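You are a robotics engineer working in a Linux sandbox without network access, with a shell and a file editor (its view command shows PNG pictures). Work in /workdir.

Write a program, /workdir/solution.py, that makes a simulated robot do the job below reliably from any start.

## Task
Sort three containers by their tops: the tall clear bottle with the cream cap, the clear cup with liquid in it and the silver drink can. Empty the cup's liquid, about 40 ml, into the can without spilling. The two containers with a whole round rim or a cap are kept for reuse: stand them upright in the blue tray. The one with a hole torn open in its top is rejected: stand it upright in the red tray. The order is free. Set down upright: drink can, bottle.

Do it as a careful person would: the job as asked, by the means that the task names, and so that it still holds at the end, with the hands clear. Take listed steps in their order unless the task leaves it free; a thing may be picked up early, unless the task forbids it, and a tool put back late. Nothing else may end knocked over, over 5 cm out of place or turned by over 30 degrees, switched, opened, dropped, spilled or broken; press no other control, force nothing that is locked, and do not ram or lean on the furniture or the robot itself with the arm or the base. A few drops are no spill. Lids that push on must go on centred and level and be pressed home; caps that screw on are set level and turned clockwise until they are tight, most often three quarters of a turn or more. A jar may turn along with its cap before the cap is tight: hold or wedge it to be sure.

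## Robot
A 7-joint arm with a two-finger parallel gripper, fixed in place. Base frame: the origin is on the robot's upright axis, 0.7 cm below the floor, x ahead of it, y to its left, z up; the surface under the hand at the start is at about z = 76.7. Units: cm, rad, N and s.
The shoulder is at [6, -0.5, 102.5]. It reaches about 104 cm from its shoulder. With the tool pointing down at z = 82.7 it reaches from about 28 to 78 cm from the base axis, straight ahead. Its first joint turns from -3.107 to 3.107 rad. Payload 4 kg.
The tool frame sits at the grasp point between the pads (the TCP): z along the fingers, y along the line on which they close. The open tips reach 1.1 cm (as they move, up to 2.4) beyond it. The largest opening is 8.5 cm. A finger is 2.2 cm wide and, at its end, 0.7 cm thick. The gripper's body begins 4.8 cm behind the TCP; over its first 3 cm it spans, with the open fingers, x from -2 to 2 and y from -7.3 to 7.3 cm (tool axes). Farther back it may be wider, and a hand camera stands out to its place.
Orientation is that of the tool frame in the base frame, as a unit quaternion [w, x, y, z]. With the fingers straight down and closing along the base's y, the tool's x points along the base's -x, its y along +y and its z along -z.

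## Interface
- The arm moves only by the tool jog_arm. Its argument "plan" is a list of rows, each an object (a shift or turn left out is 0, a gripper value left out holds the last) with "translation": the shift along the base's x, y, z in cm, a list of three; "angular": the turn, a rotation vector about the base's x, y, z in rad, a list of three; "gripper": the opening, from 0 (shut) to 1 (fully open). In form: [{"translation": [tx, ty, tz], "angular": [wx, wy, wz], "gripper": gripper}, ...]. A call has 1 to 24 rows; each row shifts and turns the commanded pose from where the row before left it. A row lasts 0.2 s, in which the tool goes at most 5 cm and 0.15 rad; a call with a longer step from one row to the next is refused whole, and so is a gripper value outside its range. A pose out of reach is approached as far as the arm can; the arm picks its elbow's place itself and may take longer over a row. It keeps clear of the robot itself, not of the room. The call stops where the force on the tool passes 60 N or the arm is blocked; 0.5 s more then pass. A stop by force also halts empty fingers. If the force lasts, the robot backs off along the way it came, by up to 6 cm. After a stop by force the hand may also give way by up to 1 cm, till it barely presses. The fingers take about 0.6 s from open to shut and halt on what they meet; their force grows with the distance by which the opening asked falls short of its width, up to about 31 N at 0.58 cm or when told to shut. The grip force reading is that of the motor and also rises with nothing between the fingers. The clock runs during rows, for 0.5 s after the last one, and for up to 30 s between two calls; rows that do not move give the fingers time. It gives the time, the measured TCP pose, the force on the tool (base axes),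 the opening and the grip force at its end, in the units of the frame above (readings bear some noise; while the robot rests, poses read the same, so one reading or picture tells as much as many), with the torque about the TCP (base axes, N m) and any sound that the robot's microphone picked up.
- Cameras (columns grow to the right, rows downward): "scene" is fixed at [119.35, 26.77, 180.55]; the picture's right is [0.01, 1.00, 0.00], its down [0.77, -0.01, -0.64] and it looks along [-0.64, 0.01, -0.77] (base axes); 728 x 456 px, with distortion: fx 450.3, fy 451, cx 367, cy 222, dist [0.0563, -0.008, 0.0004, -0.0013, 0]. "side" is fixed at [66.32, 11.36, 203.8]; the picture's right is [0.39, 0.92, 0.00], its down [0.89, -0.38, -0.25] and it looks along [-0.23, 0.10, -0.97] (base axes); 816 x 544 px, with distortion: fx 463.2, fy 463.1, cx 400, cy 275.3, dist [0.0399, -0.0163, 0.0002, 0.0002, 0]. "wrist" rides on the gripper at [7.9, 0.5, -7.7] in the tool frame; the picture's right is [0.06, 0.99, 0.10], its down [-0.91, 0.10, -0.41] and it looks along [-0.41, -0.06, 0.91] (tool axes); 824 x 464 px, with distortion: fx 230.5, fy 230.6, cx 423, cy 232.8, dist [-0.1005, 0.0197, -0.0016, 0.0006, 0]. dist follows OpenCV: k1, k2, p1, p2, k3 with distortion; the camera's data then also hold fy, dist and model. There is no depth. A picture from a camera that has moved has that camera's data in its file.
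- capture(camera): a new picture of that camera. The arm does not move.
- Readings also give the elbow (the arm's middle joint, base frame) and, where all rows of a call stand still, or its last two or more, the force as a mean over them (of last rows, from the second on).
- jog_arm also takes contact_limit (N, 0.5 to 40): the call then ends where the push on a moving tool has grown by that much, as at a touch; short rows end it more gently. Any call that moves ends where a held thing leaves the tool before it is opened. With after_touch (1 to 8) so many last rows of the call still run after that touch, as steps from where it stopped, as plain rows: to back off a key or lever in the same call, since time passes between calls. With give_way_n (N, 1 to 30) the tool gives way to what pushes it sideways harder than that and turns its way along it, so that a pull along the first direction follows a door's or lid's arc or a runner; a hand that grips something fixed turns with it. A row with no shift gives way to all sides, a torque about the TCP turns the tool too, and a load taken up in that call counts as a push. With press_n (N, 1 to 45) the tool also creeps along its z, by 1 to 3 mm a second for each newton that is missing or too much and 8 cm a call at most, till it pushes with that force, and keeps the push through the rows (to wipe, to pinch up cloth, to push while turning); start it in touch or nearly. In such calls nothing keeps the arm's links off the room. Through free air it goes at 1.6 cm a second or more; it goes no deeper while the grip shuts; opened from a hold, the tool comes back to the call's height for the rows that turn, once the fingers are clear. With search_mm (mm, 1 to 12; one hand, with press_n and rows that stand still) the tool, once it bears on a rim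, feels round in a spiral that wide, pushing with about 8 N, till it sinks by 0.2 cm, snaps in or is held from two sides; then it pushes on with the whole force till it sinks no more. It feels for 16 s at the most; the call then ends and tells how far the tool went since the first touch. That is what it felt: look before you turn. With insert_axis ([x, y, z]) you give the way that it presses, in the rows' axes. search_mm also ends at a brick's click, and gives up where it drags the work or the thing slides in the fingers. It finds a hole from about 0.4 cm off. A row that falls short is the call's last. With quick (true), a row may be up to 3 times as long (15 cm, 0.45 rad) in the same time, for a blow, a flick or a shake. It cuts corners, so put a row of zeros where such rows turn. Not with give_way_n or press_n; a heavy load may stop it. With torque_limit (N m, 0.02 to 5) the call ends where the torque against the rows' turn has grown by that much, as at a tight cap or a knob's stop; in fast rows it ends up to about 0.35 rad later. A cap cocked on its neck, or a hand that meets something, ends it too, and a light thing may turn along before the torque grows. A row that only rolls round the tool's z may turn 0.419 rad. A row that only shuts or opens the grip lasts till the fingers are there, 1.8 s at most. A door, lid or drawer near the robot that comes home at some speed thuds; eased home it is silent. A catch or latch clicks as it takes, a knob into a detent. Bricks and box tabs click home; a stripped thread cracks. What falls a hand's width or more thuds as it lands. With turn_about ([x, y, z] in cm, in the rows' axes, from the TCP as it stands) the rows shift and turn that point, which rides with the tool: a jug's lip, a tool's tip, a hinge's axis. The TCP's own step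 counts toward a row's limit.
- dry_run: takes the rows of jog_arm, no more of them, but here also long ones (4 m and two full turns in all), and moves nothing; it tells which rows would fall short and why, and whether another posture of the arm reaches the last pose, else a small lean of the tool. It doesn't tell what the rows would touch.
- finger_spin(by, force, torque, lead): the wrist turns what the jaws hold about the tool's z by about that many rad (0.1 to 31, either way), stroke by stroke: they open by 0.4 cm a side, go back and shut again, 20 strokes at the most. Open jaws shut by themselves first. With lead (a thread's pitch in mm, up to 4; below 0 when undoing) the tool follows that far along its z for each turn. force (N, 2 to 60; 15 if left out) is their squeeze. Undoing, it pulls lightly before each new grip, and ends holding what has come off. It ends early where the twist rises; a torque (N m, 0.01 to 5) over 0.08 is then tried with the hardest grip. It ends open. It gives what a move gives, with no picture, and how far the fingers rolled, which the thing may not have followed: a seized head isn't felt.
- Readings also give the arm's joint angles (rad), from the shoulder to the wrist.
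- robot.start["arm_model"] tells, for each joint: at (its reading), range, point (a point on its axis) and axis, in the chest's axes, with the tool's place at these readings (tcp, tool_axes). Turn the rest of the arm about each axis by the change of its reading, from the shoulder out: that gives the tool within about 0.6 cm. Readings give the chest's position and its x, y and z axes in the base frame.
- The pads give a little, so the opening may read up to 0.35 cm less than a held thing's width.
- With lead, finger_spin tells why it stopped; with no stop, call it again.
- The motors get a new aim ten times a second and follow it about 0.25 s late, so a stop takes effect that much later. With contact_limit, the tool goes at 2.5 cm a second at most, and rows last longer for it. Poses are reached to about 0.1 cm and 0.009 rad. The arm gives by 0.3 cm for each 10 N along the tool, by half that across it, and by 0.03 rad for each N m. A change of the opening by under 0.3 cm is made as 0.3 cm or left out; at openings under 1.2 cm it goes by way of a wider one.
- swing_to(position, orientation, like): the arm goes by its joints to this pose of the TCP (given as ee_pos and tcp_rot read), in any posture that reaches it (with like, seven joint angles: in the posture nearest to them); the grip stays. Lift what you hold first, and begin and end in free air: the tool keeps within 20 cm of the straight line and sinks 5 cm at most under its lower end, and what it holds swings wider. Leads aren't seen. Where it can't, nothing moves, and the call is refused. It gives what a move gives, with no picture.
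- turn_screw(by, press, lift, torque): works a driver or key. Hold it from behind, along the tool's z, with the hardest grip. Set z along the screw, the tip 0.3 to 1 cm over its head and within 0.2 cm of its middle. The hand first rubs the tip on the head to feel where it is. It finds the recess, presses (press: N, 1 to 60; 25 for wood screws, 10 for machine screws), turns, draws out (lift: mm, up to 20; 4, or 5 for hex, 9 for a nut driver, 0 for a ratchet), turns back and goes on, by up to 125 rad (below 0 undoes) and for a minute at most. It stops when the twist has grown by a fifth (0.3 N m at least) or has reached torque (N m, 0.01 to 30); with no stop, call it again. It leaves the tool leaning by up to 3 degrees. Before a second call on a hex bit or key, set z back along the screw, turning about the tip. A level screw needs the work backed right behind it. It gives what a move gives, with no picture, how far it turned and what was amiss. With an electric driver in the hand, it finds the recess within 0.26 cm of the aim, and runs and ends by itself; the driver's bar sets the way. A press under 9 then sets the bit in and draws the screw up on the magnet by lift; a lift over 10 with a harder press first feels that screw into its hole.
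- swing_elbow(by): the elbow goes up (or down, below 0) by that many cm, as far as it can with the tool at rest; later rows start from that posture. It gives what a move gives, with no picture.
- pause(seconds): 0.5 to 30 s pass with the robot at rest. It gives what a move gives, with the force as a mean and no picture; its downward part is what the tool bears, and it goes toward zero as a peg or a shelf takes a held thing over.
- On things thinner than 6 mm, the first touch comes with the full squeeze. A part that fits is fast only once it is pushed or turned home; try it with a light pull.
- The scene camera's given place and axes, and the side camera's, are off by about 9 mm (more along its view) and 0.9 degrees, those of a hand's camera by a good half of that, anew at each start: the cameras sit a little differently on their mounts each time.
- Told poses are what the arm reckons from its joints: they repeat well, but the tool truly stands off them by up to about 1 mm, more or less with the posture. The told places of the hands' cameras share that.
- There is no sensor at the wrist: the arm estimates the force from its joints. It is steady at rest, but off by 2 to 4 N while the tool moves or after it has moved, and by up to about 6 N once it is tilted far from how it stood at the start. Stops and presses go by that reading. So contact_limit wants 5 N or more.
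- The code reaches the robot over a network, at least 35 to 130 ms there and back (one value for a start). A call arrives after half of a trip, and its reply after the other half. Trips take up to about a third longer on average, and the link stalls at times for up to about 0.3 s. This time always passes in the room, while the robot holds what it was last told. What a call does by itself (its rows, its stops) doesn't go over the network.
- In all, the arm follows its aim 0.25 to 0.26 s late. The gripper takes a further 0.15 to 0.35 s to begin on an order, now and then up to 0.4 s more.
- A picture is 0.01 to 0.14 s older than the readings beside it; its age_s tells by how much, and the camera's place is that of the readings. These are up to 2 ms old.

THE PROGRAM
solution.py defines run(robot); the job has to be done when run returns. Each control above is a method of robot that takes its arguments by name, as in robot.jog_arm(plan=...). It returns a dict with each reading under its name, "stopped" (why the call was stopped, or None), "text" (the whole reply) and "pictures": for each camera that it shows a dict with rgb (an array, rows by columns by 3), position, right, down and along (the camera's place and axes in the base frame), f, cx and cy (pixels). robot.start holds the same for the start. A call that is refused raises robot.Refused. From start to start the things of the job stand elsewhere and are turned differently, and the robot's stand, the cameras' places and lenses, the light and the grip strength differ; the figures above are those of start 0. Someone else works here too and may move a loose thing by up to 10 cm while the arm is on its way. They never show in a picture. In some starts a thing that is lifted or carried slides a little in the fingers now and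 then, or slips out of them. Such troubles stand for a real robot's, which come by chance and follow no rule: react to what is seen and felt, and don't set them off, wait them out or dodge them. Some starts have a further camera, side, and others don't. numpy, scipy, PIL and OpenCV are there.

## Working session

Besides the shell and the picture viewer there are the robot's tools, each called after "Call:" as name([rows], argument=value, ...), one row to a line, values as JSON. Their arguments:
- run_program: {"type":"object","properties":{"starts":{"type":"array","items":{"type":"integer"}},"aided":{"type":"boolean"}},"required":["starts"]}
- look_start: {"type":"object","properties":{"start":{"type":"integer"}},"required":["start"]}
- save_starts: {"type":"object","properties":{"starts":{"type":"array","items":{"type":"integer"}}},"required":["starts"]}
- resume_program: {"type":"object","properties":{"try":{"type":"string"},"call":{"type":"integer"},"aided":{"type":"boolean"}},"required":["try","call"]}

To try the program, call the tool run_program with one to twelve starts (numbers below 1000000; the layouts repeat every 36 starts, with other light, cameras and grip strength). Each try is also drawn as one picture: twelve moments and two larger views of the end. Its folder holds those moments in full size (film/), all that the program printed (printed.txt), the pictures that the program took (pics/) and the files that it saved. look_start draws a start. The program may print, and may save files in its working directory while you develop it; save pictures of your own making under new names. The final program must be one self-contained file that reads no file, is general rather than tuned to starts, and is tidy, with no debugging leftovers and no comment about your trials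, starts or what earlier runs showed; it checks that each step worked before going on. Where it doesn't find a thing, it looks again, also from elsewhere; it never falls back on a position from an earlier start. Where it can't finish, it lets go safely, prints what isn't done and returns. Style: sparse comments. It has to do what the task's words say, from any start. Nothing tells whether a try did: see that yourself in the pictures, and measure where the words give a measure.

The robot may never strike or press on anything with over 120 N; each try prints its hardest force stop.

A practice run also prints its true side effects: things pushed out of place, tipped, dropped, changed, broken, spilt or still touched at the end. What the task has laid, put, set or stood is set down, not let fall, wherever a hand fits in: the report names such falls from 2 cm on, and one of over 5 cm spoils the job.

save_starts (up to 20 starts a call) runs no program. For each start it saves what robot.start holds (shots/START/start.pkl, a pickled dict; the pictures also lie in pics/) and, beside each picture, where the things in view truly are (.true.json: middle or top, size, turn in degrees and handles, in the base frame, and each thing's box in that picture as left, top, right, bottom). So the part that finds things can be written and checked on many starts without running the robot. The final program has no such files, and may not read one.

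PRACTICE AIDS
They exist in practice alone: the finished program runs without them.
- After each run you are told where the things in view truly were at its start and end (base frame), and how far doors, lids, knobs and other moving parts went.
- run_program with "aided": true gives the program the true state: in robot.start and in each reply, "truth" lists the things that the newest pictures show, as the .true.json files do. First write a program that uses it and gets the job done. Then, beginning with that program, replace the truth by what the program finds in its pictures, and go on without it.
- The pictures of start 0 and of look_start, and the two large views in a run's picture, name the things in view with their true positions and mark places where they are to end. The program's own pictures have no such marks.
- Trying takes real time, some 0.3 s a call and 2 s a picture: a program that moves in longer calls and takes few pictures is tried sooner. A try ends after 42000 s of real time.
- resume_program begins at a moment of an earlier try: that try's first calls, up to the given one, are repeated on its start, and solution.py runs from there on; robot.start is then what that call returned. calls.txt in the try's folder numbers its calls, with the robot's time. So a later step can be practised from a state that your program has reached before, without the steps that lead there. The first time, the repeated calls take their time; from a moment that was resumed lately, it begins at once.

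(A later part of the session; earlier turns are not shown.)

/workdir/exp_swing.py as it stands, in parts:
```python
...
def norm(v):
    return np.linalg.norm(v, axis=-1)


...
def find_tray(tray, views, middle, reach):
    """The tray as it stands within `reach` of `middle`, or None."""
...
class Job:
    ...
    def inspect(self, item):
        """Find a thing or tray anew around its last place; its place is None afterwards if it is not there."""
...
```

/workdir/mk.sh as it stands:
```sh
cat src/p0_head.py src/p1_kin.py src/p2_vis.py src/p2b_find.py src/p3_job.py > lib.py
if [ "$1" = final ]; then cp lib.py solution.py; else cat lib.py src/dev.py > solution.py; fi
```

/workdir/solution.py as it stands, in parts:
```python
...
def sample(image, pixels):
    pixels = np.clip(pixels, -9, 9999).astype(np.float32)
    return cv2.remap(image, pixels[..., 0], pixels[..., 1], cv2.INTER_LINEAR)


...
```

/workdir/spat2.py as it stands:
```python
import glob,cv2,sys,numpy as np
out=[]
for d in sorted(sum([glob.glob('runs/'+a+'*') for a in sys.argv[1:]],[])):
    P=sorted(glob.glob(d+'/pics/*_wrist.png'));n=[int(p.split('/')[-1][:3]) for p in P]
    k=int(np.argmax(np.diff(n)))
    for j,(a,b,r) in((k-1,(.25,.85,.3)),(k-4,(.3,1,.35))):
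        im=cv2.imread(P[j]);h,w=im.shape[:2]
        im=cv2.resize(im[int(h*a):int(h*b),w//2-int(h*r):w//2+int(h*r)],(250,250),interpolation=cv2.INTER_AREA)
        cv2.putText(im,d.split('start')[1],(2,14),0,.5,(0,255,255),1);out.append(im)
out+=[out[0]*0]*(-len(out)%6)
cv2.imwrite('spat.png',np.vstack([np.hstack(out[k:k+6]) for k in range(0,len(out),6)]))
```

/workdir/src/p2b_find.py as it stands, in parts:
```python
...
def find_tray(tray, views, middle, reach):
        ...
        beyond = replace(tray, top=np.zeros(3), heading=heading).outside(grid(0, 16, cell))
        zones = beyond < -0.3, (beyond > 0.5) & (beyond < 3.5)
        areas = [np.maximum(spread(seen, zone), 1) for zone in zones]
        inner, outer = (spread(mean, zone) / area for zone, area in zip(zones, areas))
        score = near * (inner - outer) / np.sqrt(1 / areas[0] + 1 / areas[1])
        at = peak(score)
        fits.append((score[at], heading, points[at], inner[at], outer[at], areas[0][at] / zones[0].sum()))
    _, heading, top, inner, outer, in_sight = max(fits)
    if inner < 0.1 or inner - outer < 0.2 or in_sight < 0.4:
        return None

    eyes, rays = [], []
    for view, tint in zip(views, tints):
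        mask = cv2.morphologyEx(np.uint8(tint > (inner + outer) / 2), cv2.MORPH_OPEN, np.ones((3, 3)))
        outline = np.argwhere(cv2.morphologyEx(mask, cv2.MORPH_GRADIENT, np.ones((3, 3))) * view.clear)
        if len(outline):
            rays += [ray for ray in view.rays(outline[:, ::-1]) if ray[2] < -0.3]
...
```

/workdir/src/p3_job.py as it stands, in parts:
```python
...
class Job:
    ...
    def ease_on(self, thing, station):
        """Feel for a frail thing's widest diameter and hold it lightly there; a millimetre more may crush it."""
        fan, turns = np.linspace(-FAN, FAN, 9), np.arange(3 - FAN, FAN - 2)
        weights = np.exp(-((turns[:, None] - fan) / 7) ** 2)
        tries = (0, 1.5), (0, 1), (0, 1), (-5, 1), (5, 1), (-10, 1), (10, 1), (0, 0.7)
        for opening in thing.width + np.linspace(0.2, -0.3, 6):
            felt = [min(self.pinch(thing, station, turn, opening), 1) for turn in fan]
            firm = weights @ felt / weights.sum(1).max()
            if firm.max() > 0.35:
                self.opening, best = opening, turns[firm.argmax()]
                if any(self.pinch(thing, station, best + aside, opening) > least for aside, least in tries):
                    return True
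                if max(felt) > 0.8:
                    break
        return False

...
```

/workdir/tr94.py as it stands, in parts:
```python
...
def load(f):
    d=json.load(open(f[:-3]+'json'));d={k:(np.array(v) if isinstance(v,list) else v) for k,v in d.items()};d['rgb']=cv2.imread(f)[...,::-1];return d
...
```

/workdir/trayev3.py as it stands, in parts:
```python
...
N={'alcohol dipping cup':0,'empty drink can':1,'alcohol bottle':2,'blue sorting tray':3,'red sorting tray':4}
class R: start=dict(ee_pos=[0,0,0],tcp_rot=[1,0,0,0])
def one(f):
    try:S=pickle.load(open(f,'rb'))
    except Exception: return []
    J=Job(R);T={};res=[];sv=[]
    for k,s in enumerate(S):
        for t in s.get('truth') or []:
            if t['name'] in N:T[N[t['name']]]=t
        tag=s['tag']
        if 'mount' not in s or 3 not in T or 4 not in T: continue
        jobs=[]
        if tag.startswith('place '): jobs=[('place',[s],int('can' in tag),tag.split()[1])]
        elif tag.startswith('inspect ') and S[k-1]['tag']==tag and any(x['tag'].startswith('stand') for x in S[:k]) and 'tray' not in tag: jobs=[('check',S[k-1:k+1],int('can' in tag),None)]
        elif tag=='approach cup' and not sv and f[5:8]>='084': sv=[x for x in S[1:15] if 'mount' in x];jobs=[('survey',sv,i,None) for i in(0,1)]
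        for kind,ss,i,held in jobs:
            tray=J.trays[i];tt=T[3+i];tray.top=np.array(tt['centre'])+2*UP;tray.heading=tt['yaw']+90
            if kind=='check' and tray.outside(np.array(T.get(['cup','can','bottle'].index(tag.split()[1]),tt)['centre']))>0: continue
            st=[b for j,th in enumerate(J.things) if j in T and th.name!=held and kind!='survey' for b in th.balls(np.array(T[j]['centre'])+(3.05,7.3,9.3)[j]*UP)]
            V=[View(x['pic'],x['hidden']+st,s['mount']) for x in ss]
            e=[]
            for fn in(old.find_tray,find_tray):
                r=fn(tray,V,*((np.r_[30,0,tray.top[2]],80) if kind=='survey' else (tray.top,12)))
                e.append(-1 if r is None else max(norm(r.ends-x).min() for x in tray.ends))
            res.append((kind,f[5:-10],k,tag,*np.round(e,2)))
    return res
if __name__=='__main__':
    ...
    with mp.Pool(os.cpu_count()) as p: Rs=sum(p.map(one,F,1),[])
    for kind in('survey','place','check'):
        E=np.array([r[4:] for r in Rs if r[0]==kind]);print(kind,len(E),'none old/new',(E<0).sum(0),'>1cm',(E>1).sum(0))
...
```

```bash
cd /workdir && python3 - <<'E'
s=open('trayev3.py').read()
s=s.replace("class R:","""import lib,inspect
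exec(inspect.getsource(find_tray).replace("    if inner < 0.1","    return heading,top,inner,outer,in_sight\\n    if inner < 0.1"),lib.__dict__)
class R:""")
a=s.index("            e=[]");b=s.index("    return res")
s=s[:a]+"""            h,top,inn,out,sight=lib.find_tray(tray,V,tray.top,12)
            res.append((kind+str(i),f[5:-10],k,norm(top-tray.top)<2.5 and abs((h-tray.heading+90)%180-90)<15,float(inn),float(out),float(sight)))
"""+s[b:s.index("    for kind in('survey'")]+"    pickle.dump(Rs,open('traytints.pkl','wb'))\n"
open('trayev4.py','w').write(s.replace(" and f[5:8]>='084'",""))
E
time python3 trayev4.py; python3 - <<'E'
import pickle,numpy as np
Rs=pickle.load(open('/workdir/traytints.pkl','rb'))
S={(r[1],r[0][-1]):r for r in Rs if r[0].startswith('survey')}
for kind in sorted({r[0] for r in Rs}):
  for ok in(True,False):
    E=np.array([(r[4],r[4]-r[5],(r[4]-s[5])/(s[4]-s[5]) if s else np.nan) for r in Rs for s in[S.get((r[1],r[0][-1]))] if r[0]==kind and r[3]==ok and r[6]>.4])
    if len(E):print(kind,ok,len(E),*[f'{n} {np.round(np.nanpercentile(E[:,j],[0,5,50,100]),2)}' for j,n in enumerate(('inner','contrast','rel'))])
E
```

```text
check0 True 135 inner [0.15 0.2  0.27 0.38] contrast [0.36 0.37 0.42 0.51] rel [0.89 0.9  0.95 1.19]
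check1 True 70 inner [0.36 0.4  0.48 0.58] contrast [0.3  0.32 0.38 0.5 ] rel [0.73 0.77 0.86 0.97]
place0 True 215 inner [0.17 0.21 0.31 0.39] contrast [0.35 0.38 0.43 0.52] rel [0.89 0.92 0.99 1.24]
place0 False 1 inner [0.02 0.02 0.02 0.02] contrast [0.04 0.04 0.04 0.04] rel [0.18 0.18 0.18 0.18]
place1 True 89 inner [0.39 0.4  0.52 0.6 ] contrast [0.32 0.33 0.4  0.52] rel [0.82 0.84 0.93 1.01]
survey0 True 111 inner [0.17 0.21 0.31 0.42] contrast [0.31 0.35 0.41 0.47] rel [1. 1. 1. 1.]
survey1 True 111 inner [0.43 0.44 0.52 0.6 ] contrast [0.31 0.31 0.37 0.46] rel [1. 1. 1. 1.]
real	1m17.140s
user	2m24.139s
sys	0m6.831s
```

```bash
cd /workdir && python3 - <<'E'
import glob,re,numpy as np
fin=[]
for f in sorted(glob.glob('runs/0[3-9]*/log.txt')):
    v=[float(l.split()[-1]) for l in open(f) if '# pinch' in l]
    if not v: continue
    fin.append(v[-1])
    if v[-1]<1.5 or len(v)%9!=1: print(f[5:-8],len(v),np.round(v[-(9+(len(v)-1)%9+1):],1).tolist())
print(len(fin),np.round(np.percentile(fin,[0,5,10,25,50,100]),2))
E
```

```text
035_start17 29 [1.5, 1.2, 0.1, 0.0, 1.2, 1.1, 1.8, 1.3, 0.1, 1.2, 1.1]
035_start2 29 [0.1, 1.2, 1.3, 1.0, 2.6, 0.0, 0.9, 1.6, 2.2, 1.0, 3.6]
035_start21 59 [0.1, 0.0, 0.0, 0.2, 0.1, 0.1, 0.8, 2.8, 0.9, 1.3, 0.1, 1.4, 1.0, 1.8]
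035_start24 30 [0.2, 0.9, 1.0, 0.9, 0.3, 0.1, 0.2, 0.9, 1.0, 1.4, 0.8, 1.4]
035_start27 30 [0.3, 0.4, 1.1, 1.5, 0.7, 0.4, 0.2, 0.8, 0.6, 1.4, 0.9, 1.4]
035_start35 29 [0.1, 1.1, 2.2, 0.9, 1.4, 0.1, 0.2, 0.7, 1.7, 0.7, 1.5]
051_start25 29 [1.7, 1.5, 0.1, 0.0, 0.6, 2.4, 1.9, 1.5, 0.1, 1.0, 1.8]
051_start28 29 [1.6, 1.5, 1.6, 0.1, 0.1, 1.1, 0.9, 2.0, 0.8, 0.9, 1.8]
052_start35 29 [0.2, 1.2, 2.1, 0.9, 1.4, 0.1, 0.1, 1.1, 1.6, 1.1, 1.4]
053_start10 54 [0.2, 0.0, 0.2, 0.4, 0.0, 0.1, 0.3, 0.3, 3.1, 0.2, 0.1, 1.4, 2.0, 5.6, 1.6, 0.1, 0.0, 2.0]
053_start23 29 [3.2, 0.3, 1.9, 1.4, 2.7, 2.1, 4.8, 0.6, 0.1, 1.0, 4.4]
053_start35 29 [0.2, 1.6, 0.9, 1.7, 0.1, 0.0, 0.0, 0.8, 2.1, 0.9, 1.9]
056_start35 29 [0.2, 1.3, 2.2, 1.0, 1.1, 0.1, 0.1, 1.1, 1.6, 1.1, 1.9]
057_start17 29 [0.0, 0.1, 1.0, 0.9, 1.1, 1.3, 0.1, 1.8, 1.3, 1.1, 1.2]
080_start235699 36 [0.1, 0.0, 0.1, 0.1, 0.1, 0.0, 0.1, 0.1, 1.8, 1.1, 2.6, 0.0, 0.1, 0.7, 1.0, 2.7, 0.8, 3.3]
080_start235735 29 [1.3, 0.7, 1.1, 0.1, 0.1, 0.3, 0.4, 1.1, 0.8, 1.2, 1.0]
083_start300500 29 [1.3, 2.6, 0.1, 0.2, 1.0, 0.9, 2.1, 0.2, 0.5, 0.8, 2.6]
083_start612254 29 [0.1, 0.8, 1.0, 1.4, 0.1, 0.0, 0.1, 0.9, 1.9, 0.8, 1.8]
084_start300500 29 [1.0, 2.5, 0.3, 0.3, 0.9, 1.2, 1.9, 0.2, 0.1, 1.2, 2.2]
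084_start612254 29 [0.1, 0.8, 1.1, 1.6, 0.0, 0.0, 0.1, 0.6, 2.2, 1.2, 1.6]
085_start26 29 [1.0, 0.1, 0.1, 0.5, 1.6, 0.8, 1.2, 0.0, 0.1, 1.0, 1.5]
085_start300500 29 [0.4, 0.0, 0.5, 0.8, 2.7, 1.1, 1.2, 0.1, 1.1, 0.7, 2.5]
085_start35 29 [0.5, 1.2, 1.7, 0.6, 1.2, 0.1, 0.3, 1.1, 1.8, 0.9, 1.7]
085_start9 29 [1.7, 0.9, 1.9, 1.7, 0.1, 0.3, 0.8, 2.8, 2.2, 0.9, 2.2]
092_start195655 54 [0.1, 0.1, 0.1, 0.1, 0.0, 0.1, 0.1, 0.0, 1.4, 2.4, 1.8, 3.7, 0.1, 0.0, 1.1, 1.1, 4.3, 1.9]
093_start195655 36 [0.2, 0.0, 0.0, 0.1, 0.1, 0.0, 0.1, 0.0, 1.8, 2.0, 0.9, 3.2, 0.1, 0.0, 1.4, 1.9, 4.1, 2.5]
44 [1.03 1.2  1.39 1.72 2.03 4.73]
```

```bash
cd /workdir && python3 - <<'E'
def edit(f,*pairs):
    s=open(f).read()
    for a,b in pairs:
        assert s.count(a)==1,a
        s=s.replace(a,b)
    open(f,'w').write(s)
edit('/workdir/src/p2b_find.py',("inner < 0.1 or inner - outer < 0.2 ","inner < 0.04 or inner - outer < 0.17 "))
edit('/workdir/src/p3_job.py',("tries = (0, 1.5), (0, 1), (0, 1), (-5, 1), (5, 1), (-10, 1), (10, 1), (0, 0.7)",
"tries = *product((0, 0, -4, 4), [1.45]), *product((0, 0, -5, 5, -10, 10), [1]), (0, 0.7)"))
import glob,random
used={int(d.split('start')[1]) for d in glob.glob('/workdir/runs/*_start*') if d.split('start')[1].isdigit()}
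random.seed(99)
order=[21,24,26,29,30,32,33,34,35,9,31,4]
order+=random.sample([l for l in range(36) if l not in order],24)
s=[random.randrange(3000,27000)*36+l for l in order];assert not set(s)&used
for k in range(0,36,10):print(s[k:k+10])
E
sh mk.sh final && cp solution.py final_v99.py && cp -r src src_bak99 && awk 'length>120' solution.py | wc -l && python3 -c "import solution" && grep -c "open(\|pickle\|truth" solution.py
```

```text
[287625, 652380, 887246, 319169, 776766, 507704, 205881, 953458, 731699, 907065]
[211603, 661288, 481226, 582976, 158299, 425794, 766158, 116972, 609608, 348341]
[535646, 738306, 203341, 653101, 719830, 341652, 822291, 653797, 168535, 529751]
[260319, 362608, 951615, 297707, 629081, 810360]
0
0
```

Call:
run_program(starts=[287625,652380,887246,319169,776766,507704,205881,953458,731699,907065])

```text
start 287625: the program ran to its end; ended at 577 s after 327 calls; force stops 0; side effects: none; picture: runs/099_start287625/film.png
truly, at the start (base frame, cm): alcohol dipping cup middle [29.9, -12.3, 78.4], turned 137.0 degrees; empty drink can middle [43.8, -6.0, 82.7], turned -157.0 degrees; blue sorting tray middle [49.0, 21.3, 77.4], turned -30.0 degrees; red sorting tray middle [41.3, 49.3, 77.4], turned -168.0 degrees; alcohol bottle middle [85.7, -1.5, 85.0], turned -163.0 degrees; grey heating plate plug middle [54.5, 1.9, 78.5], turned -7.0 degrees; grey USB plug middle [62.2, 1.0, 82.7], turned -7.0 degrees; white charging lead middle [59.5, -7.7, 79.4]
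truly, at the end (base frame, cm): alcohol dipping cup middle [46.7, 17.2, 78.8], turned 168.0 degrees; empty drink can middle [41.2, 49.4, 83.1], turned -101.0 degrees; blue sorting tray middle [49.0, 21.3, 77.4], turned -30.0 degrees; red sorting tray middle [41.3, 49.3, 77.4], turned -168.0 degrees; alcohol bottle middle [51.4, 25.1, 84.2], turned -143.0 degrees; bottle cap middle [51.4, 25.1, 92.4], turned -143.0 degrees; grey heating plate plug middle [54.5, 1.9, 78.5], turned -7.0 degrees; grey USB plug middle [62.2, 1.0, 82.7], turned -7.0 degrees; power strip switch middle [58.6, 1.4, 78.3], turned to -11.0 degrees (shut -11.0, open 11.0); white phone charger middle [62.2, 1.0, 79.6], turned -7.0 degrees; yellow power strip middle [60.1, 1.3, 76.8], turned -7.0 degrees; white charging lead middle [59.5, -7.7, 79.4]; black iron plug middle [65.8, 0.6, 78.5], turned -7.0 degrees; white tablet frame middle [75.4, 18.1, 76.9], turned -104.0 degrees; cream side rail middle [74.5, 2.5, 76.7], turned -111.0 degrees
truly, parts that move: heating plate switch turns from -11 (shut) to 11 (open) degrees: -11 at the start, -11 to -11 on the way, -11 at the end; power strip switch turns from -11 (shut) to 11 (open) degrees: -11 at the start, -11 to -11 on the way, -11 at the end; pliers handle turns from 0 (shut) to 32 (open) degrees: -0 at the start, -0 to -0 on the way, -0 at the end; tweezer leaf turns from 0 (shut) to 4 (open) degrees: -0 at the start, -0 to -0 on the way, -0 at the end; soldering iron switch turns from -11 (shut) to 11 (open) degrees: -11 at the start, -11 to -11 on the way, -11 at the end

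start 652380: the program ran to its end; ended at 572 s after 334 calls; force stops 0; side effects: none; picture: runs/099_start652380/film.png
truly, at the start (base frame, cm): alcohol dipping cup middle [2.4, -24.3, 78.5], turned 149.0 degrees; empty drink can middle [8.1, -35.5, 82.8], turned -20.0 degrees; blue sorting tray middle [32.7, -30.6, 77.5], turned -17.0 degrees; red sorting tray middle [56.7, -38.5, 77.5], turned 130.0 degrees; alcohol bottle middle [15.2, -83.8, 85.1], turned 111.0 degrees
truly, at the end (base frame, cm): alcohol dipping cup middle [31.2, -34.8, 78.9], turned 175.0 degrees; empty drink can middle [56.7, -38.4, 83.2], turned 20.0 degrees; blue sorting tray middle [32.7, -30.6, 77.5], turned -17.0 degrees; red sorting tray middle [56.7, -38.5, 77.5], turned 130.0 degrees; alcohol bottle middle [33.8, -26.3, 84.3], turned -169.0 degrees; bottle cap middle [33.8, -26.3, 92.5], turned -169.0 degrees; grey heating plate plug middle [16.7, -52.4, 78.6], turned -93.0 degrees; power strip switch middle [16.5, -56.5, 78.4], turned to -11.0 degrees (shut -11.0, open 11.0); grey USB plug middle [16.3, -60.2, 82.8], turned -93.0 degrees; white phone charger middle [16.3, -60.2, 79.7], turned -93.0 degrees; yellow power strip middle [16.4, -58.0, 76.9], turned -93.0 degrees; white charging lead middle [7.6, -58.6, 79.6]; black iron plug middle [16.1, -63.8, 78.6], turned -93.0 degrees
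truly, parts that move: power strip switch turns from -11 (shut) to 11 (open) degrees: -11 at the start, -11 to -11 on the way, -11 at the end; pliers handle turns from 0 (shut) to 32 (open) degrees: -0 at the start, -0 to -0 on the way, -0 at the end; tweezer leaf turns from 0 (shut) to 4 (open) degrees: -0 at the start, -0 to -0 on the way, -0 at the end

start 887246: the program ran to its end; ended at 588 s after 330 calls; force stops 0; side effects: none; picture: runs/099_start887246/film.png
truly, at the start (base frame, cm): alcohol dipping cup middle [44.9, 10.4, 78.8], turned 6.0 degrees; empty drink can middle [28.8, 16.0, 83.0], turned -4.0 degrees; blue sorting tray middle [47.9, 34.8, 77.7], turned -92.0 degrees; red sorting tray middle [36.8, 63.1, 77.7], turned -119.0 degrees; alcohol bottle middle [87.7, 20.7, 85.3], turned -156.0 degrees
truly, at the end (base frame, cm): alcohol dipping cup middle [43.4, 35.1, 79.2], turned 42.0 degrees; empty drink can middle [36.9, 62.9, 83.4], turned 50.0 degrees; blue sorting tray middle [47.9, 34.8, 77.7], turned -92.0 degrees; red sorting tray middle [36.8, 63.1, 77.7], turned -119.0 degrees; alcohol bottle middle [52.4, 34.6, 84.5], turned -143.0 degrees; bottle cap middle [52.4, 34.6, 92.8], turned -143.0 degrees; grey heating plate plug middle [56.3, 20.2, 78.9], turned 0.0 degrees; beige rag middle [61.8, 60.8, 75.8], its own corners [[55.1, 67.1, 75.8], [53.7, 57.4, 75.8], [68.3, 54.6, 75.8], [69.7, 64.4, 75.9]], 100% lying open; grey USB plug middle [64.1, 20.3, 83.0], turned 0.0 degrees; power strip switch middle [60.4, 20.2, 78.6], turned to -11.0 degrees (shut -11.0, open 11.0); white phone charger middle [64.1, 20.3, 80.0], turned 0.0 degrees; yellow power strip middle [61.9, 20.3, 77.1], turned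 0.0 degrees; white tablet frame middle [75.0, 38.9, 77.2], turned -97.0 degrees; black iron plug middle [67.7, 20.3, 78.9], turned 0.0 degrees; black glass surround middle [60.0, 73.5, 77.1], turned -122.0 degrees
truly, parts that move: heating plate switch turns from -11 (shut) to 11 (open) degrees: -11 at the start, -11 to -11 on the way, -11 at the end; power strip switch turns from -11 (shut) to 11 (open) degrees: -11 at the start, -11 to -11 on the way, -11 at the end; tweezer leaf turns from 0 (shut) to 4 (open) degrees: -0 at the start, -0 to -0 on the way, -0 at the end; soldering iron switch turns from -11 (shut) to 11 (open) degrees: -11 at the start, -11 to -11 on the way, -11 at the end; parts scale tare button slides from 0 (shut) to 2 (open) mm: -0 at the start, -0 to -0 on the way, -0 at the end; pliers handle turns from 0 (shut) to 32 (open) degrees: 0 at the start, 0 to 0 on the way, 0 at the end

start 319169: the program ran to its end; ended at 619 s after 332 calls; force stops 0; side effects: none; picture: runs/099_start319169/film.png
truly, at the start (base frame, cm): alcohol dipping cup middle [46.0, -4.9, 79.3], turned 119.0 degrees; empty drink can middle [30.4, 4.7, 83.5], turned -161.0 degrees; blue sorting tray middle [38.7, 39.0, 78.2], turned 89.0 degrees; red sorting tray middle [31.6, 60.7, 78.2], turned -162.0 degrees; alcohol bottle middle [87.4, 23.2, 85.8], turned -154.0 degrees
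truly, at the end (base frame, cm): alcohol dipping cup middle [43.5, 39.0, 79.7], turned -160.0 degrees; empty drink can middle [31.6, 60.8, 83.9], turned -65.0 degrees; blue sorting tray middle [38.7, 39.0, 78.2], turned 89.0 degrees; red sorting tray middle [31.6, 60.7, 78.2], turned -162.0 degrees; alcohol bottle middle [34.0, 38.9, 85.0], turned -105.0 degrees; bottle cap middle [34.0, 38.9, 93.3], turned -105.0 degrees; grey heating plate plug middle [56.0, 21.8, 79.4], turned 2.0 degrees; grey USB plug middle [63.8, 22.1, 83.5], turned 2.0 degrees; power strip switch middle [60.1, 21.9, 79.1], turned to -11.0 degrees (shut -11.0, open 11.0); white phone charger middle [63.8, 22.1, 80.5], turned 2.0 degrees; yellow power strip middle [61.6, 22.0, 77.6], turned 2.0 degrees; white charging lead middle [63.0, 13.3, 80.4]; black iron plug middle [67.4, 22.2, 79.4], turned 2.0 degrees
truly, parts that move: heating plate switch turns from -11 (shut) to 11 (open) degrees: -11 at the start, -11 to -11 on the way, -11 at the end; power strip switch turns from -11 (shut) to 11 (open) degrees: -11 at the start, -11 to -11 on the way, -11 at the end; tweezer leaf turns from 0 (shut) to 4 (open) degrees: -0 at the start, -0 to -0 on the way, -0 at the end; pliers handle turns from 0 (shut) to 32 (open) degrees: -0 at the start, -0 to -0 on the way, -0 at the end; soldering iron switch turns from -11 (shut) to 11 (open) degrees: -11 at the start, -11 to -11 on the way, -11 at the end; parts scale tare button slides from 0 (shut) to 2 (open) mm: -0 at the start, -0 to -0 on the way, -0 at the end

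start 776766: the program ran to its end; ended at 600 s after 347 calls; force stops 0; side effects: none; picture: runs/099_start776766/film.png
truly, at the start (base frame, cm): alcohol dipping cup middle [36.3, 5.6, 78.1], turned 68.0 degrees; empty drink can middle [33.5, 12.9, 82.3], turned -140.0 degrees; blue sorting tray middle [38.1, 50.3, 77.0], turned -123.0 degrees; red sorting tray middle [31.6, 76.4, 77.0], turned -94.0 degrees; alcohol bottle middle [87.7, 27.8, 84.6], turned -152.0 degrees
truly, at the end (base frame, cm): alcohol dipping cup middle [34.2, 52.8, 78.5], turned 85.0 degrees; empty drink can middle [31.7, 76.6, 82.7], turned -152.0 degrees; blue sorting tray middle [38.1, 50.3, 77.0], turned -123.0 degrees; red sorting tray middle [31.6, 76.4, 77.0], turned -94.0 degrees; alcohol bottle middle [41.8, 47.7, 83.8], turned -110.0 degrees; bottle cap middle [41.8, 47.7, 92.1], turned -110.0 degrees; grey heating plate plug middle [56.4, 25.3, 78.2], turned 4.0 degrees; power strip switch middle [60.4, 25.5, 77.9], turned to -11.0 degrees (shut -11.0, open 11.0); grey USB plug middle [64.1, 25.8, 82.3], turned 4.0 degrees
truly, parts that move: heating plate switch turns from -11 (shut) to 11 (open) degrees: -11 at the start, -11 to -11 on the way, -11 at the end; power strip switch turns from -11 (shut) to 11 (open) degrees: -11 at the start, -11 to -11 on the way, -11 at the end; soldering iron switch turns from -11 (shut) to 11 (open) degrees: -11 at the start, -11 to -11 on the way, -11 at the end; parts scale tare button slides from 0 (shut) to 2 (open) mm: -0 at the start, -0 to -0 on the way, -0 at the end; pliers handle turns from 0 (shut) to 32 (open) degrees: 0 at the start, 0 to 0 on the way, 0 at the end; tweezer leaf turns from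 0 (shut) to 4 (open) degrees: -0 at the start, -0 to -0 on the way, -0 at the end
Trouble: the bottle slipped out of the fingers.

start 507704: the program ran to its end; ended at 568 s after 323 calls; force stops 0; side effects: none; picture: runs/099_start507704/film.png
truly, at the start (base frame, cm): alcohol dipping cup middle [16.6, -31.0, 78.9], turned -111.0 degrees; empty drink can middle [35.7, -28.0, 83.2], turned 15.0 degrees; blue sorting tray middle [54.2, -20.3, 77.9], turned -130.0 degrees; red sorting tray middle [68.1, 5.7, 77.9], turned 170.0 degrees; alcohol bottle middle [68.3, -59.8, 85.5], turned 154.0 degrees; grey heating plate cord middle [28.0, -53.3, 76.6]; white charging lead middle [45.5, -46.8, 80.0]; grey heating plate plug middle [47.8, -36.0, 79.0], turned -50.0 degrees; grey USB plug middle [52.9, -41.9, 83.1], turned -50.0 degrees; white charging plug middle [36.2, -56.2, 76.3], turned 37.0 degrees; blue test phone middle [30.3, -61.2, 76.3], turned 40.0 degrees; brown power strip cord middle [11.1, -61.0, 76.5]; power strip switch middle [50.5, -39.1, 78.8], turned to -11.0 degrees (shut -11.0, open 11.0); white phone charger middle [52.9, -41.9, 80.1], turned -50.0 degrees
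truly, at the end (base frame, cm): alcohol dipping cup middle [50.7, -17.2, 79.3], turned -121.0 degrees; empty drink can middle [68.2, 5.9, 83.6], turned 50.0 degrees; blue sorting tray middle [54.2, -20.2, 77.9], turned -130.0 degrees; red sorting tray middle [68.3, 5.7, 77.9], turned 170.0 degrees; alcohol bottle middle [57.7, -23.2, 84.7], turned 174.0 degrees; bottle cap middle [57.7, -23.2, 92.9], turned 174.0 degrees; grey heating plate plug middle [47.8, -36.0, 79.0], turned -50.0 degrees; grey USB plug middle [52.9, -41.9, 83.1], turned -50.0 degrees; power strip switch middle [50.5, -39.1, 78.8], turned to -11.0 degrees (shut -11.0, open 11.0); white phone charger middle [52.9, -41.9, 80.1], turned -50.0 degrees; yellow power strip middle [51.5, -40.2, 77.3], turned -50.0 degrees; white charging lead middle [45.5, -46.8, 80.0]; black iron plug middle [55.2, -44.7, 79.0], turned -50.0 degrees
truly, parts that move: power strip switch turns from -11 (shut) to 11 (open) degrees: -11 at the start, -11 to -11 on the way, -11 at the end; heating plate switch turns from -11 (shut) to 11 (open) degrees: -11 at the start, -11 to -11 on the way, -11 at the end; pliers handle turns from 0 (shut) to 32 (open) degrees: -0 at the start, -0 to -0 on the way, -0 at the end; tweezer leaf turns from 0 (shut) to 4 (open) degrees: -0 at the start, -0 to -0 on the way, -0 at the end; soldering iron switch turns from -11 (shut) to 11 (open) degrees: -11 at the start, -11 to -11 on the way, -11 at the end

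start 205881: the program ran to its end; ended at 584 s after 324 calls; force stops 0; side effects: none; picture: runs/099_start205881/film.png
truly, at the start (base frame, cm): alcohol dipping cup middle [27.5, -0.3, 78.6], turned -142.0 degrees; empty drink can middle [40.7, 6.2, 82.9], turned -42.0 degrees; blue sorting tray middle [29.2, 31.7, 77.6], turned 13.0 degrees; red sorting tray middle [25.4, 69.1, 77.6], turned 121.0 degrees; alcohol bottle middle [82.1, 24.0, 85.2], turned -151.0 degrees; grey heating plate plug middle [50.8, 20.9, 78.8], turned 5.0 degrees; grey USB plug middle [58.5, 21.6, 82.9], turned 5.0 degrees
truly, at the end (base frame, cm): alcohol dipping cup middle [28.0, 36.2, 79.0], turned -110.0 degrees; empty drink can middle [25.4, 68.9, 83.3], turned 1.0 degrees; blue sorting tray middle [29.2, 31.7, 77.6], turned 13.0 degrees; red sorting tray middle [25.4, 69.1, 77.6], turned 121.0 degrees; alcohol bottle middle [30.1, 27.2, 84.4], turned -91.0 degrees; bottle cap middle [30.1, 27.2, 92.6], turned -91.0 degrees; grey heating plate plug middle [50.8, 20.9, 78.8], turned 5.0 degrees; power strip switch middle [54.9, 21.3, 78.5], turned to -11.0 degrees (shut -11.0, open 11.0); grey USB plug middle [58.5, 21.6, 82.9], turned 5.0 degrees; white phone charger middle [58.5, 21.6, 79.9], turned 5.0 degrees; yellow power strip middle [56.4, 21.4, 77.0], turned 5.0 degrees; white charging lead middle [58.3, 12.8, 79.7]; black iron plug middle [62.1, 21.9, 78.8], turned 5.0 degrees
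truly, parts that move: heating plate switch turns from -11 (shut) to 11 (open) degrees: -11 at the start, -11 to -11 on the way, -11 at the end; power strip switch turns from -11 (shut) to 11 (open) degrees: -11 at the start, -11 to -11 on the way, -11 at the end; tweezer leaf turns from 0 (shut) to 4 (open) degrees: -0 at the start, -0 to -0 on the way, -0 at the end; pliers handle turns from 0 (shut) to 32 (open) degrees: -0 at the start, -0 to -0 on the way, -0 at the end; soldering iron switch turns from -11 (shut) to 11 (open) degrees: -11 at the start, -11 to -11 on the way, -11 at the end

start 953458: the program ran to its end; ended at 589 s after 327 calls; force stops 0; side effects: none; picture: runs/099_start953458/film.png
truly, at the start (base frame, cm): alcohol dipping cup middle [31.8, -5.0, 78.9], turned 173.0 degrees; empty drink can middle [29.1, 12.5, 83.2], turned -43.0 degrees; blue sorting tray middle [40.4, 46.9, 77.9], turned 91.0 degrees; red sorting tray middle [29.1, 71.8, 77.9], turned -89.0 degrees; alcohol bottle middle [83.3, 26.6, 85.5], turned -152.0 degrees; grey heating plate plug middle [52.0, 24.2, 79.1], turned 4.0 degrees; grey USB plug middle [59.7, 24.7, 83.2], turned 4.0 degrees; power strip switch middle [56.0, 24.5, 78.8], turned to -11.0 degrees (shut -11.0, open 11.0); white phone charger middle [59.7, 24.7, 80.2], turned 4.0 degrees; white charging lead middle [60.1, 16.2, 80.2]; yellow power strip middle [57.5, 24.6, 77.3], turned 4.0 degrees; black iron plug middle [63.3, 25.0, 79.1], turned 4.0 degrees
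truly, at the end (base frame, cm): alcohol dipping cup middle [45.1, 47.0, 79.3], turned -77.0 degrees; empty drink can middle [29.1, 71.7, 83.6], turned 64.0 degrees; blue sorting tray middle [40.4, 46.9, 77.9], turned 91.0 degrees; red sorting tray middle [29.1, 71.8, 77.9], turned -89.0 degrees; alcohol bottle middle [35.9, 46.7, 84.7], turned -113.0 degrees; bottle cap middle [35.9, 46.7, 92.9], turned -113.0 degrees; beige rag middle [54.9, 65.0, 76.0], its own corners [[47.9, 70.9, 76.0], [47.1, 61.1, 76.0], [61.8, 59.3, 76.0], [62.6, 69.1, 76.1]], 100% lying open; black glass surround middle [52.5, 77.6, 77.3], turned -118.0 degrees; grey heating plate plug middle [52.0, 24.2, 79.1], turned 4.0 degrees; pliers handle middle [55.9, 77.6, 77.6], turned to -0.0 degrees (shut 0.0, open 32.0); red pliers middle [57.8, 77.5, 77.3], turned 49.0 degrees; grey phone back middle [52.3, 79.5, 76.9], turned -73.0 degrees; grey USB plug middle [59.7, 24.7, 83.2], turned 4.0 degrees; white tablet shell middle [53.0, 79.4, 76.2], turned 4.0 degrees; white tablet frame middle [69.4, 44.0, 77.4], turned -93.0 degrees; power strip switch middle [56.0, 24.5, 78.8], turned to -11.0 degrees (shut -11.0, open 11.0)
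truly, parts that move: power strip switch turns from -11 (shut) to 11 (open) degrees: -11 at the start, -11 to -11 on the way, -11 at the end; heating plate switch turns from -11 (shut) to 11 (open) degrees: -11 at the start, -11 to -11 on the way, -11 at the end; soldering iron switch turns from -11 (shut) to 11 (open) degrees: -11 at the start, -11 to -11 on the way, -11 at the end; tweezer leaf turns from 0 (shut) to 4 (open) degrees: -0 at the start, -0 to -0 on the way, -0 at the end; parts scale tare button slides from 0 (shut) to 2 (open) mm: -0 at the start, -0 to -0 on the way, -0 at the end; pliers handle turns from 0 (shut) to 32 (open) degrees: -0 at the start, -0 to -0 on the way, -0 at the end

start 731699: the program ran to its end; ended at 558 s after 325 calls; force stops 0; side effects: none; picture: runs/099_start731699/film.png
truly, at the start (base frame, cm): alcohol dipping cup middle [33.9, -0.5, 78.4], turned 109.0 degrees; empty drink can middle [25.8, 5.3, 82.6], turned 151.0 degrees; blue sorting tray middle [39.1, 33.6, 77.3], turned -82.0 degrees; red sorting tray middle [39.2, 62.9, 77.3], turned 86.0 degrees; alcohol bottle middle [83.8, 13.2, 84.9], turned -159.0 degrees
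truly, at the end (base frame, cm): alcohol dipping cup middle [43.6, 34.2, 78.8], turned 153.0 degrees; empty drink can middle [39.2, 63.0, 83.0], turned 137.0 degrees; blue sorting tray middle [39.1, 33.7, 77.3], turned -82.0 degrees; red sorting tray middle [39.2, 62.9, 77.3], turned 86.0 degrees; alcohol bottle middle [34.8, 32.9, 84.1], turned -101.0 degrees; bottle cap middle [34.8, 32.9, 92.4], turned -101.0 degrees; grey heating plate plug middle [52.4, 14.6, 78.5], turned -3.0 degrees; grey USB plug middle [60.2, 14.2, 82.6], turned -3.0 degrees; power strip switch middle [56.5, 14.4, 78.2], turned to -11.0 degrees (shut -11.0, open 11.0); white phone charger middle [60.2, 14.2, 79.6], turned -3.0 degrees; yellow power strip middle [58.0, 14.3, 76.7], turned -3.0 degrees; black iron plug middle [63.8, 14.0, 78.5], turned -3.0 degrees; white charging lead middle [58.7, 5.5, 79.5]; white tablet frame middle [70.4, 34.3, 76.8], turned -95.0 degrees; beige rag middle [60.2, 54.8, 75.4], its own corners [[53.9, 61.5, 75.4], [52.0, 51.9, 75.4], [66.4, 48.3, 75.4], [68.3, 57.9, 75.5]], 100% lying open
truly, parts that move: heating plate switch turns from -11 (shut) to 11 (open) degrees: -11 at the start, -11 to -11 on the way, -11 at the end; power strip switch turns from -11 (shut) to 11 (open) degrees: -11 at the start, -11 to -11 on the way, -11 at the end; pliers handle turns from 0 (shut) to 32 (open) degrees: 0 at the start, 0 to 0 on the way, 0 at the end; tweezer leaf turns from 0 (shut) to 4 (open) degrees: -0 at the start, -0 to -0 on the way, -0 at the end; soldering iron switch turns from -11 (shut) to 11 (open) degrees: -11 at the start, -11 to -11 on the way, -11 at the end; parts scale tare button slides from 0 (shut) to 2 (open) mm: -0 at the start, -0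 to -0 on the way, -0 at the end

start 907065: the program ran to its end; ended at 587 s after 330 calls; force stops 0; side effects: none; picture: runs/099_start907065/film.png
truly, at the start (base frame, cm): alcohol dipping cup middle [40.9, 1.6, 78.6], turned -39.0 degrees; empty drink can middle [37.1, 9.5, 82.8], turned 113.0 degrees; blue sorting tray middle [39.8, 25.8, 77.5], turned 92.0 degrees; red sorting tray middle [32.6, 54.6, 77.5], turned -57.0 degrees; alcohol bottle middle [86.3, 20.1, 85.1], turned -153.0 degrees
truly, at the end (base frame, cm): alcohol dipping cup middle [44.4, 25.9, 79.0], turned 1.0 degrees; empty drink can middle [32.5, 54.8, 83.2], turned 142.0 degrees; blue sorting tray middle [39.8, 25.8, 77.5], turned 92.0 degrees; red sorting tray middle [32.6, 54.6, 77.5], turned -57.0 degrees; alcohol bottle middle [35.2, 25.4, 84.3], turned -96.0 degrees; bottle cap middle [35.2, 25.4, 92.6], turned -96.0 degrees; grey heating plate plug middle [54.9, 18.2, 78.7], turned 3.0 degrees; grey USB plug middle [62.7, 18.6, 82.8], turned 3.0 degrees; power strip switch middle [59.0, 18.4, 78.4], turned to -11.0 degrees (shut -11.0, open 11.0); white phone charger middle [62.7, 18.6, 79.8], turned 3.0 degrees; yellow power strip middle [60.5, 18.5, 76.9], turned 3.0 degrees; white charging lead middle [62.1, 9.8, 79.7]; black iron plug middle [66.3, 18.8, 78.7], turned 3.0 degrees; grey heating plate cord middle [56.8, -8.2, 76.3]; white charging plug middle [64.0, -3.3, 75.9], turned 90.0 degrees; white tablet frame middle [70.1, 37.1, 77.0], turned -90.0 degrees
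truly, parts that move: heating plate switch turns from -11 (shut) to 11 (open) degrees: -11 at the start, -11 to -11 on the way, -11 at the end; power strip switch turns from -11 (shut) to 11 (open) degrees: -11 at the start, -11 to -11 on the way, -11 at the end; pliers handle turns from 0 (shut) to 32 (open) degrees: -0 at the start, -0 to -0 on the way, -0 at the end; tweezer leaf turns from 0 (shut) to 4 (open) degrees: -0 at the start, -0 to -0 on the way, -0 at the end; soldering iron switch turns from -11 (shut) to 11 (open) degrees: -11 at the start, -11 to -11 on the way, -11 at the end; parts scale tare button slides from 0 (shut) to 2 (open) mm: -0 at the start, -0 to -0 on the way, -0 at the end
```

```bash
cd /workdir && python3 spat2.py 099 && cmp solution.py final_v99.py && cmp solution.py runs/099_start776766/solution.py && wc -l solution.py && grep -n "#" solution.py | grep -v -- "-----" | cut -c1-150
```

```text
1301 solution.py
27:    colour: tuple  # weights of log red, green and blue that set it off
49:    rings: tuple  # (depth below the top, radius) of its round edges, the top first
52:    seat: tuple  # its top when held: ahead of, beside and above the TCP
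54:    pitches: tuple  # of the fingers, the best first
55:    least: tuple = (0.48, 0.54)  # how well its rings must show in one view, and in two
201:    flips = q0[..., 5] * q1[..., 5] < 0  # a laden arm seldom finds a way through the straight wrist
472:# Edges of the bottle's cap, label and body: depth, radius and angle from the side that faces the eye.
489:    mean = seen * np.maximum(mean, np.median(mean[seen == seen.max()]))  # opposite colours count as background
701:# Camera places (bearing, distance from the shoulder, height over the bench) with the hand's turn and pitch.
708:FAN = 18  # how far the hand turns either way about a frail thing to feel its width
709:CAP_SEAT, BODY_SEAT = (0.7, 0, 1.3), (0, 0, 13.5)  # the two holds on a lying bottle
786:        aim = 0.35 * self.hole - 0.8 * ahead  # the stream carries forward, and would splash on the rim
810:        if pitch < 30:  # so flat a hand hides what lies just ahead of it
```

View /workdir/spat.png

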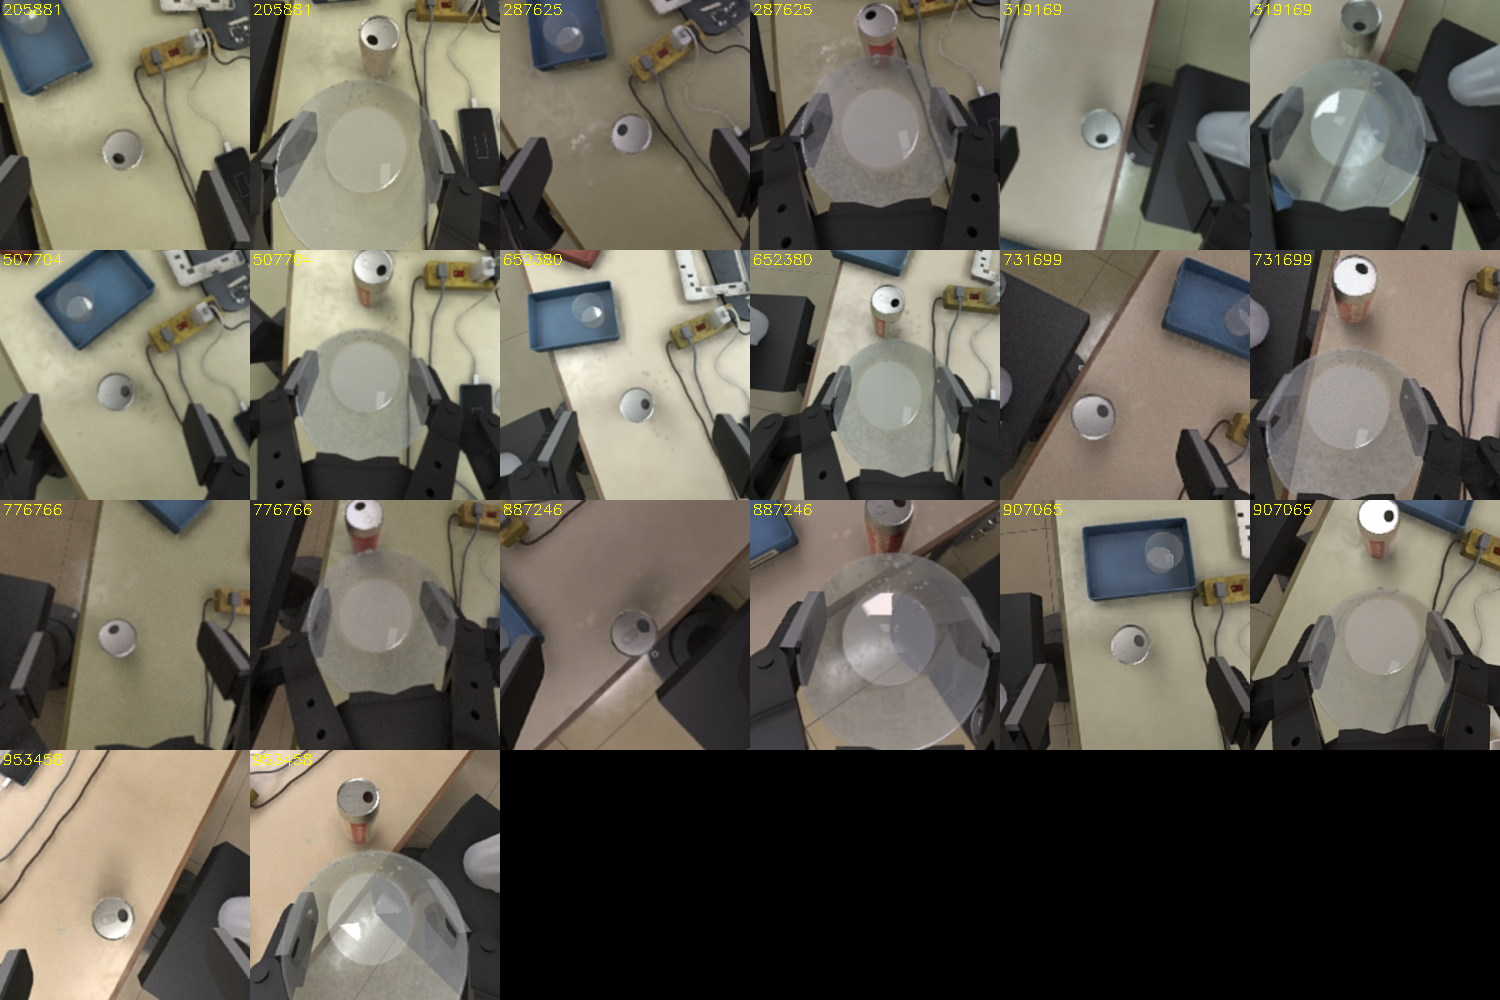

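View /workdir/runs/099_start776766/film.png

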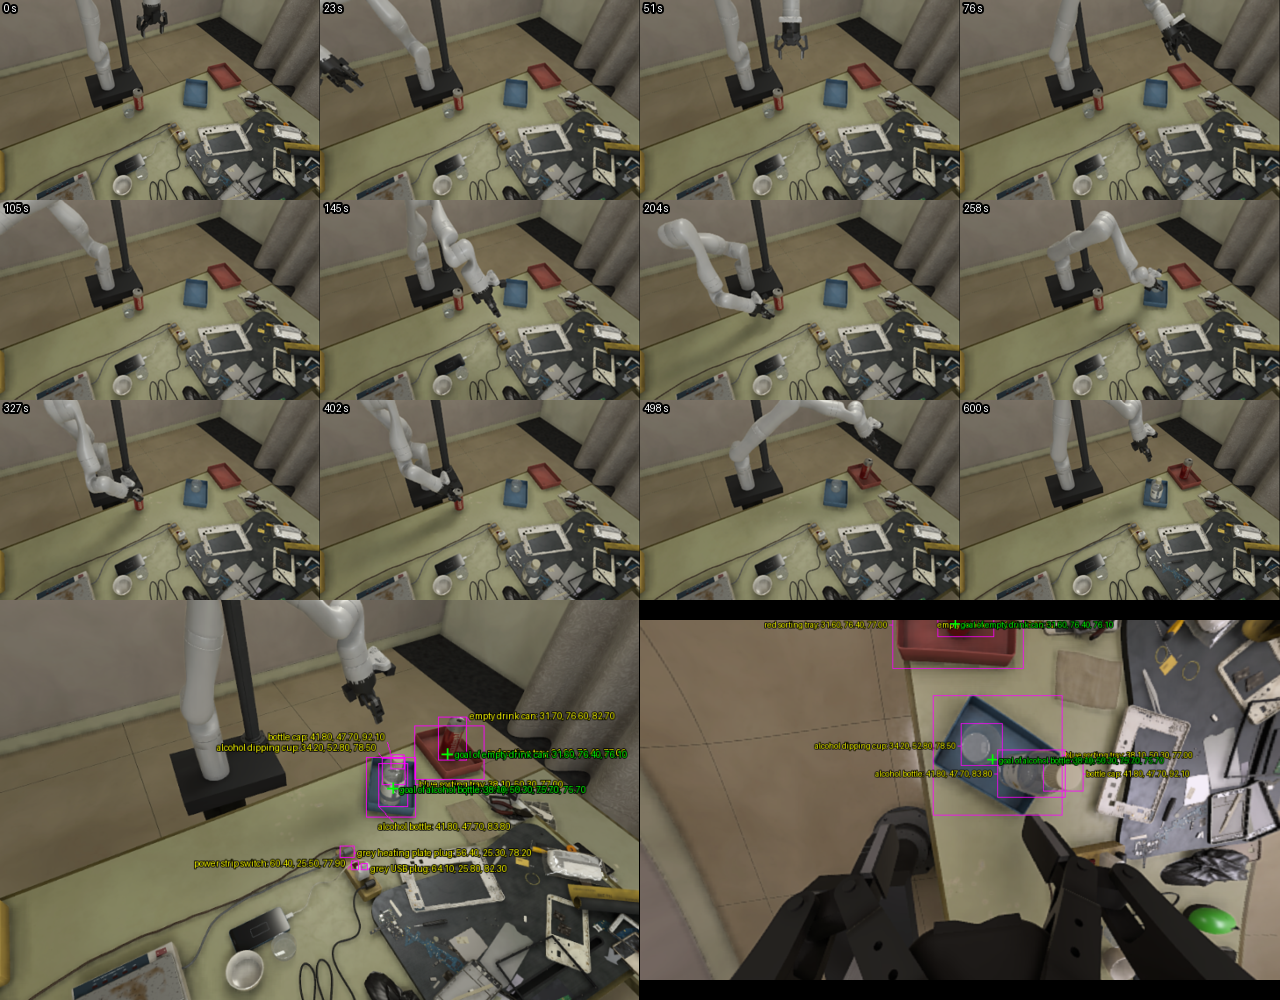

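```bash
cd /workdir && cmp solution.py final_v99.py && echo identical && python3 -m py_compile solution.py && echo compiles && wc -l solution.py && grep -nE "open\(|np\.load|pickle|imread|imwrite|\.save\(|truth|true\.json" solution.py; echo "--- imports"; grep -nE "^(import|from) " solution.py; echo "--- comments"; grep -n "#" solution.py | head -80
```

```text
identical
compiles
1301 solution.py
--- imports
5:from contextlib import suppress
6:from dataclasses import dataclass, field, replace
7:from itertools import combinations, product
9:import cv2
10:import numpy as np
11:from scipy.optimize import least_squares
12:from scipy.sparse import coo_matrix
13:from scipy.sparse.csgraph import connected_components
14:from scipy.spatial.transform import Rotation
--- comments
27:    colour: tuple  # weights of log red, green and blue that set it off
49:    rings: tuple  # (depth below the top, radius) of its round edges, the top first
52:    seat: tuple  # its top when held: ahead of, beside and above the TCP
54:    pitches: tuple  # of the fingers, the best first
55:    least: tuple = (0.48, 0.54)  # how well its rings must show in one view, and in two
108:# ---------------------------------------------------------------- the arm
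201:    flips = q0[..., 5] * q1[..., 5] < 0  # a laden arm seldom finds a way through the straight wrist
329:# ---------------------------------------------------------------- the hand camera
470:# ---------------------------------------------------------------- finding things
472:# Edges of the bottle's cap, label and body: depth, radius and angle from the side that faces the eye.
489:    mean = seen * np.maximum(mean, np.median(mean[seen == seen.max()]))  # opposite colours count as background
699:# ---------------------------------------------------------------- the job
701:# Camera places (bearing, distance from the shoulder, height over the bench) with the hand's turn and pitch.
708:FAN = 18  # how far the hand turns either way about a frail thing to feel its width
709:CAP_SEAT, BODY_SEAT = (0.7, 0, 1.3), (0, 0, 13.5)  # the two holds on a lying bottle
731:    # ------------------------------------------------------------ planning
786:        aim = 0.35 * self.hole - 0.8 * ahead  # the stream carries forward, and would splash on the rim
810:        if pitch < 30:  # so flat a hand hides what lies just ahead of it
857:    # ------------------------------------------------------------ moving
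917:    # ------------------------------------------------------------ looking
1034:    # ------------------------------------------------------------ handling
1252:    # ------------------------------------------------------------ the whole
```

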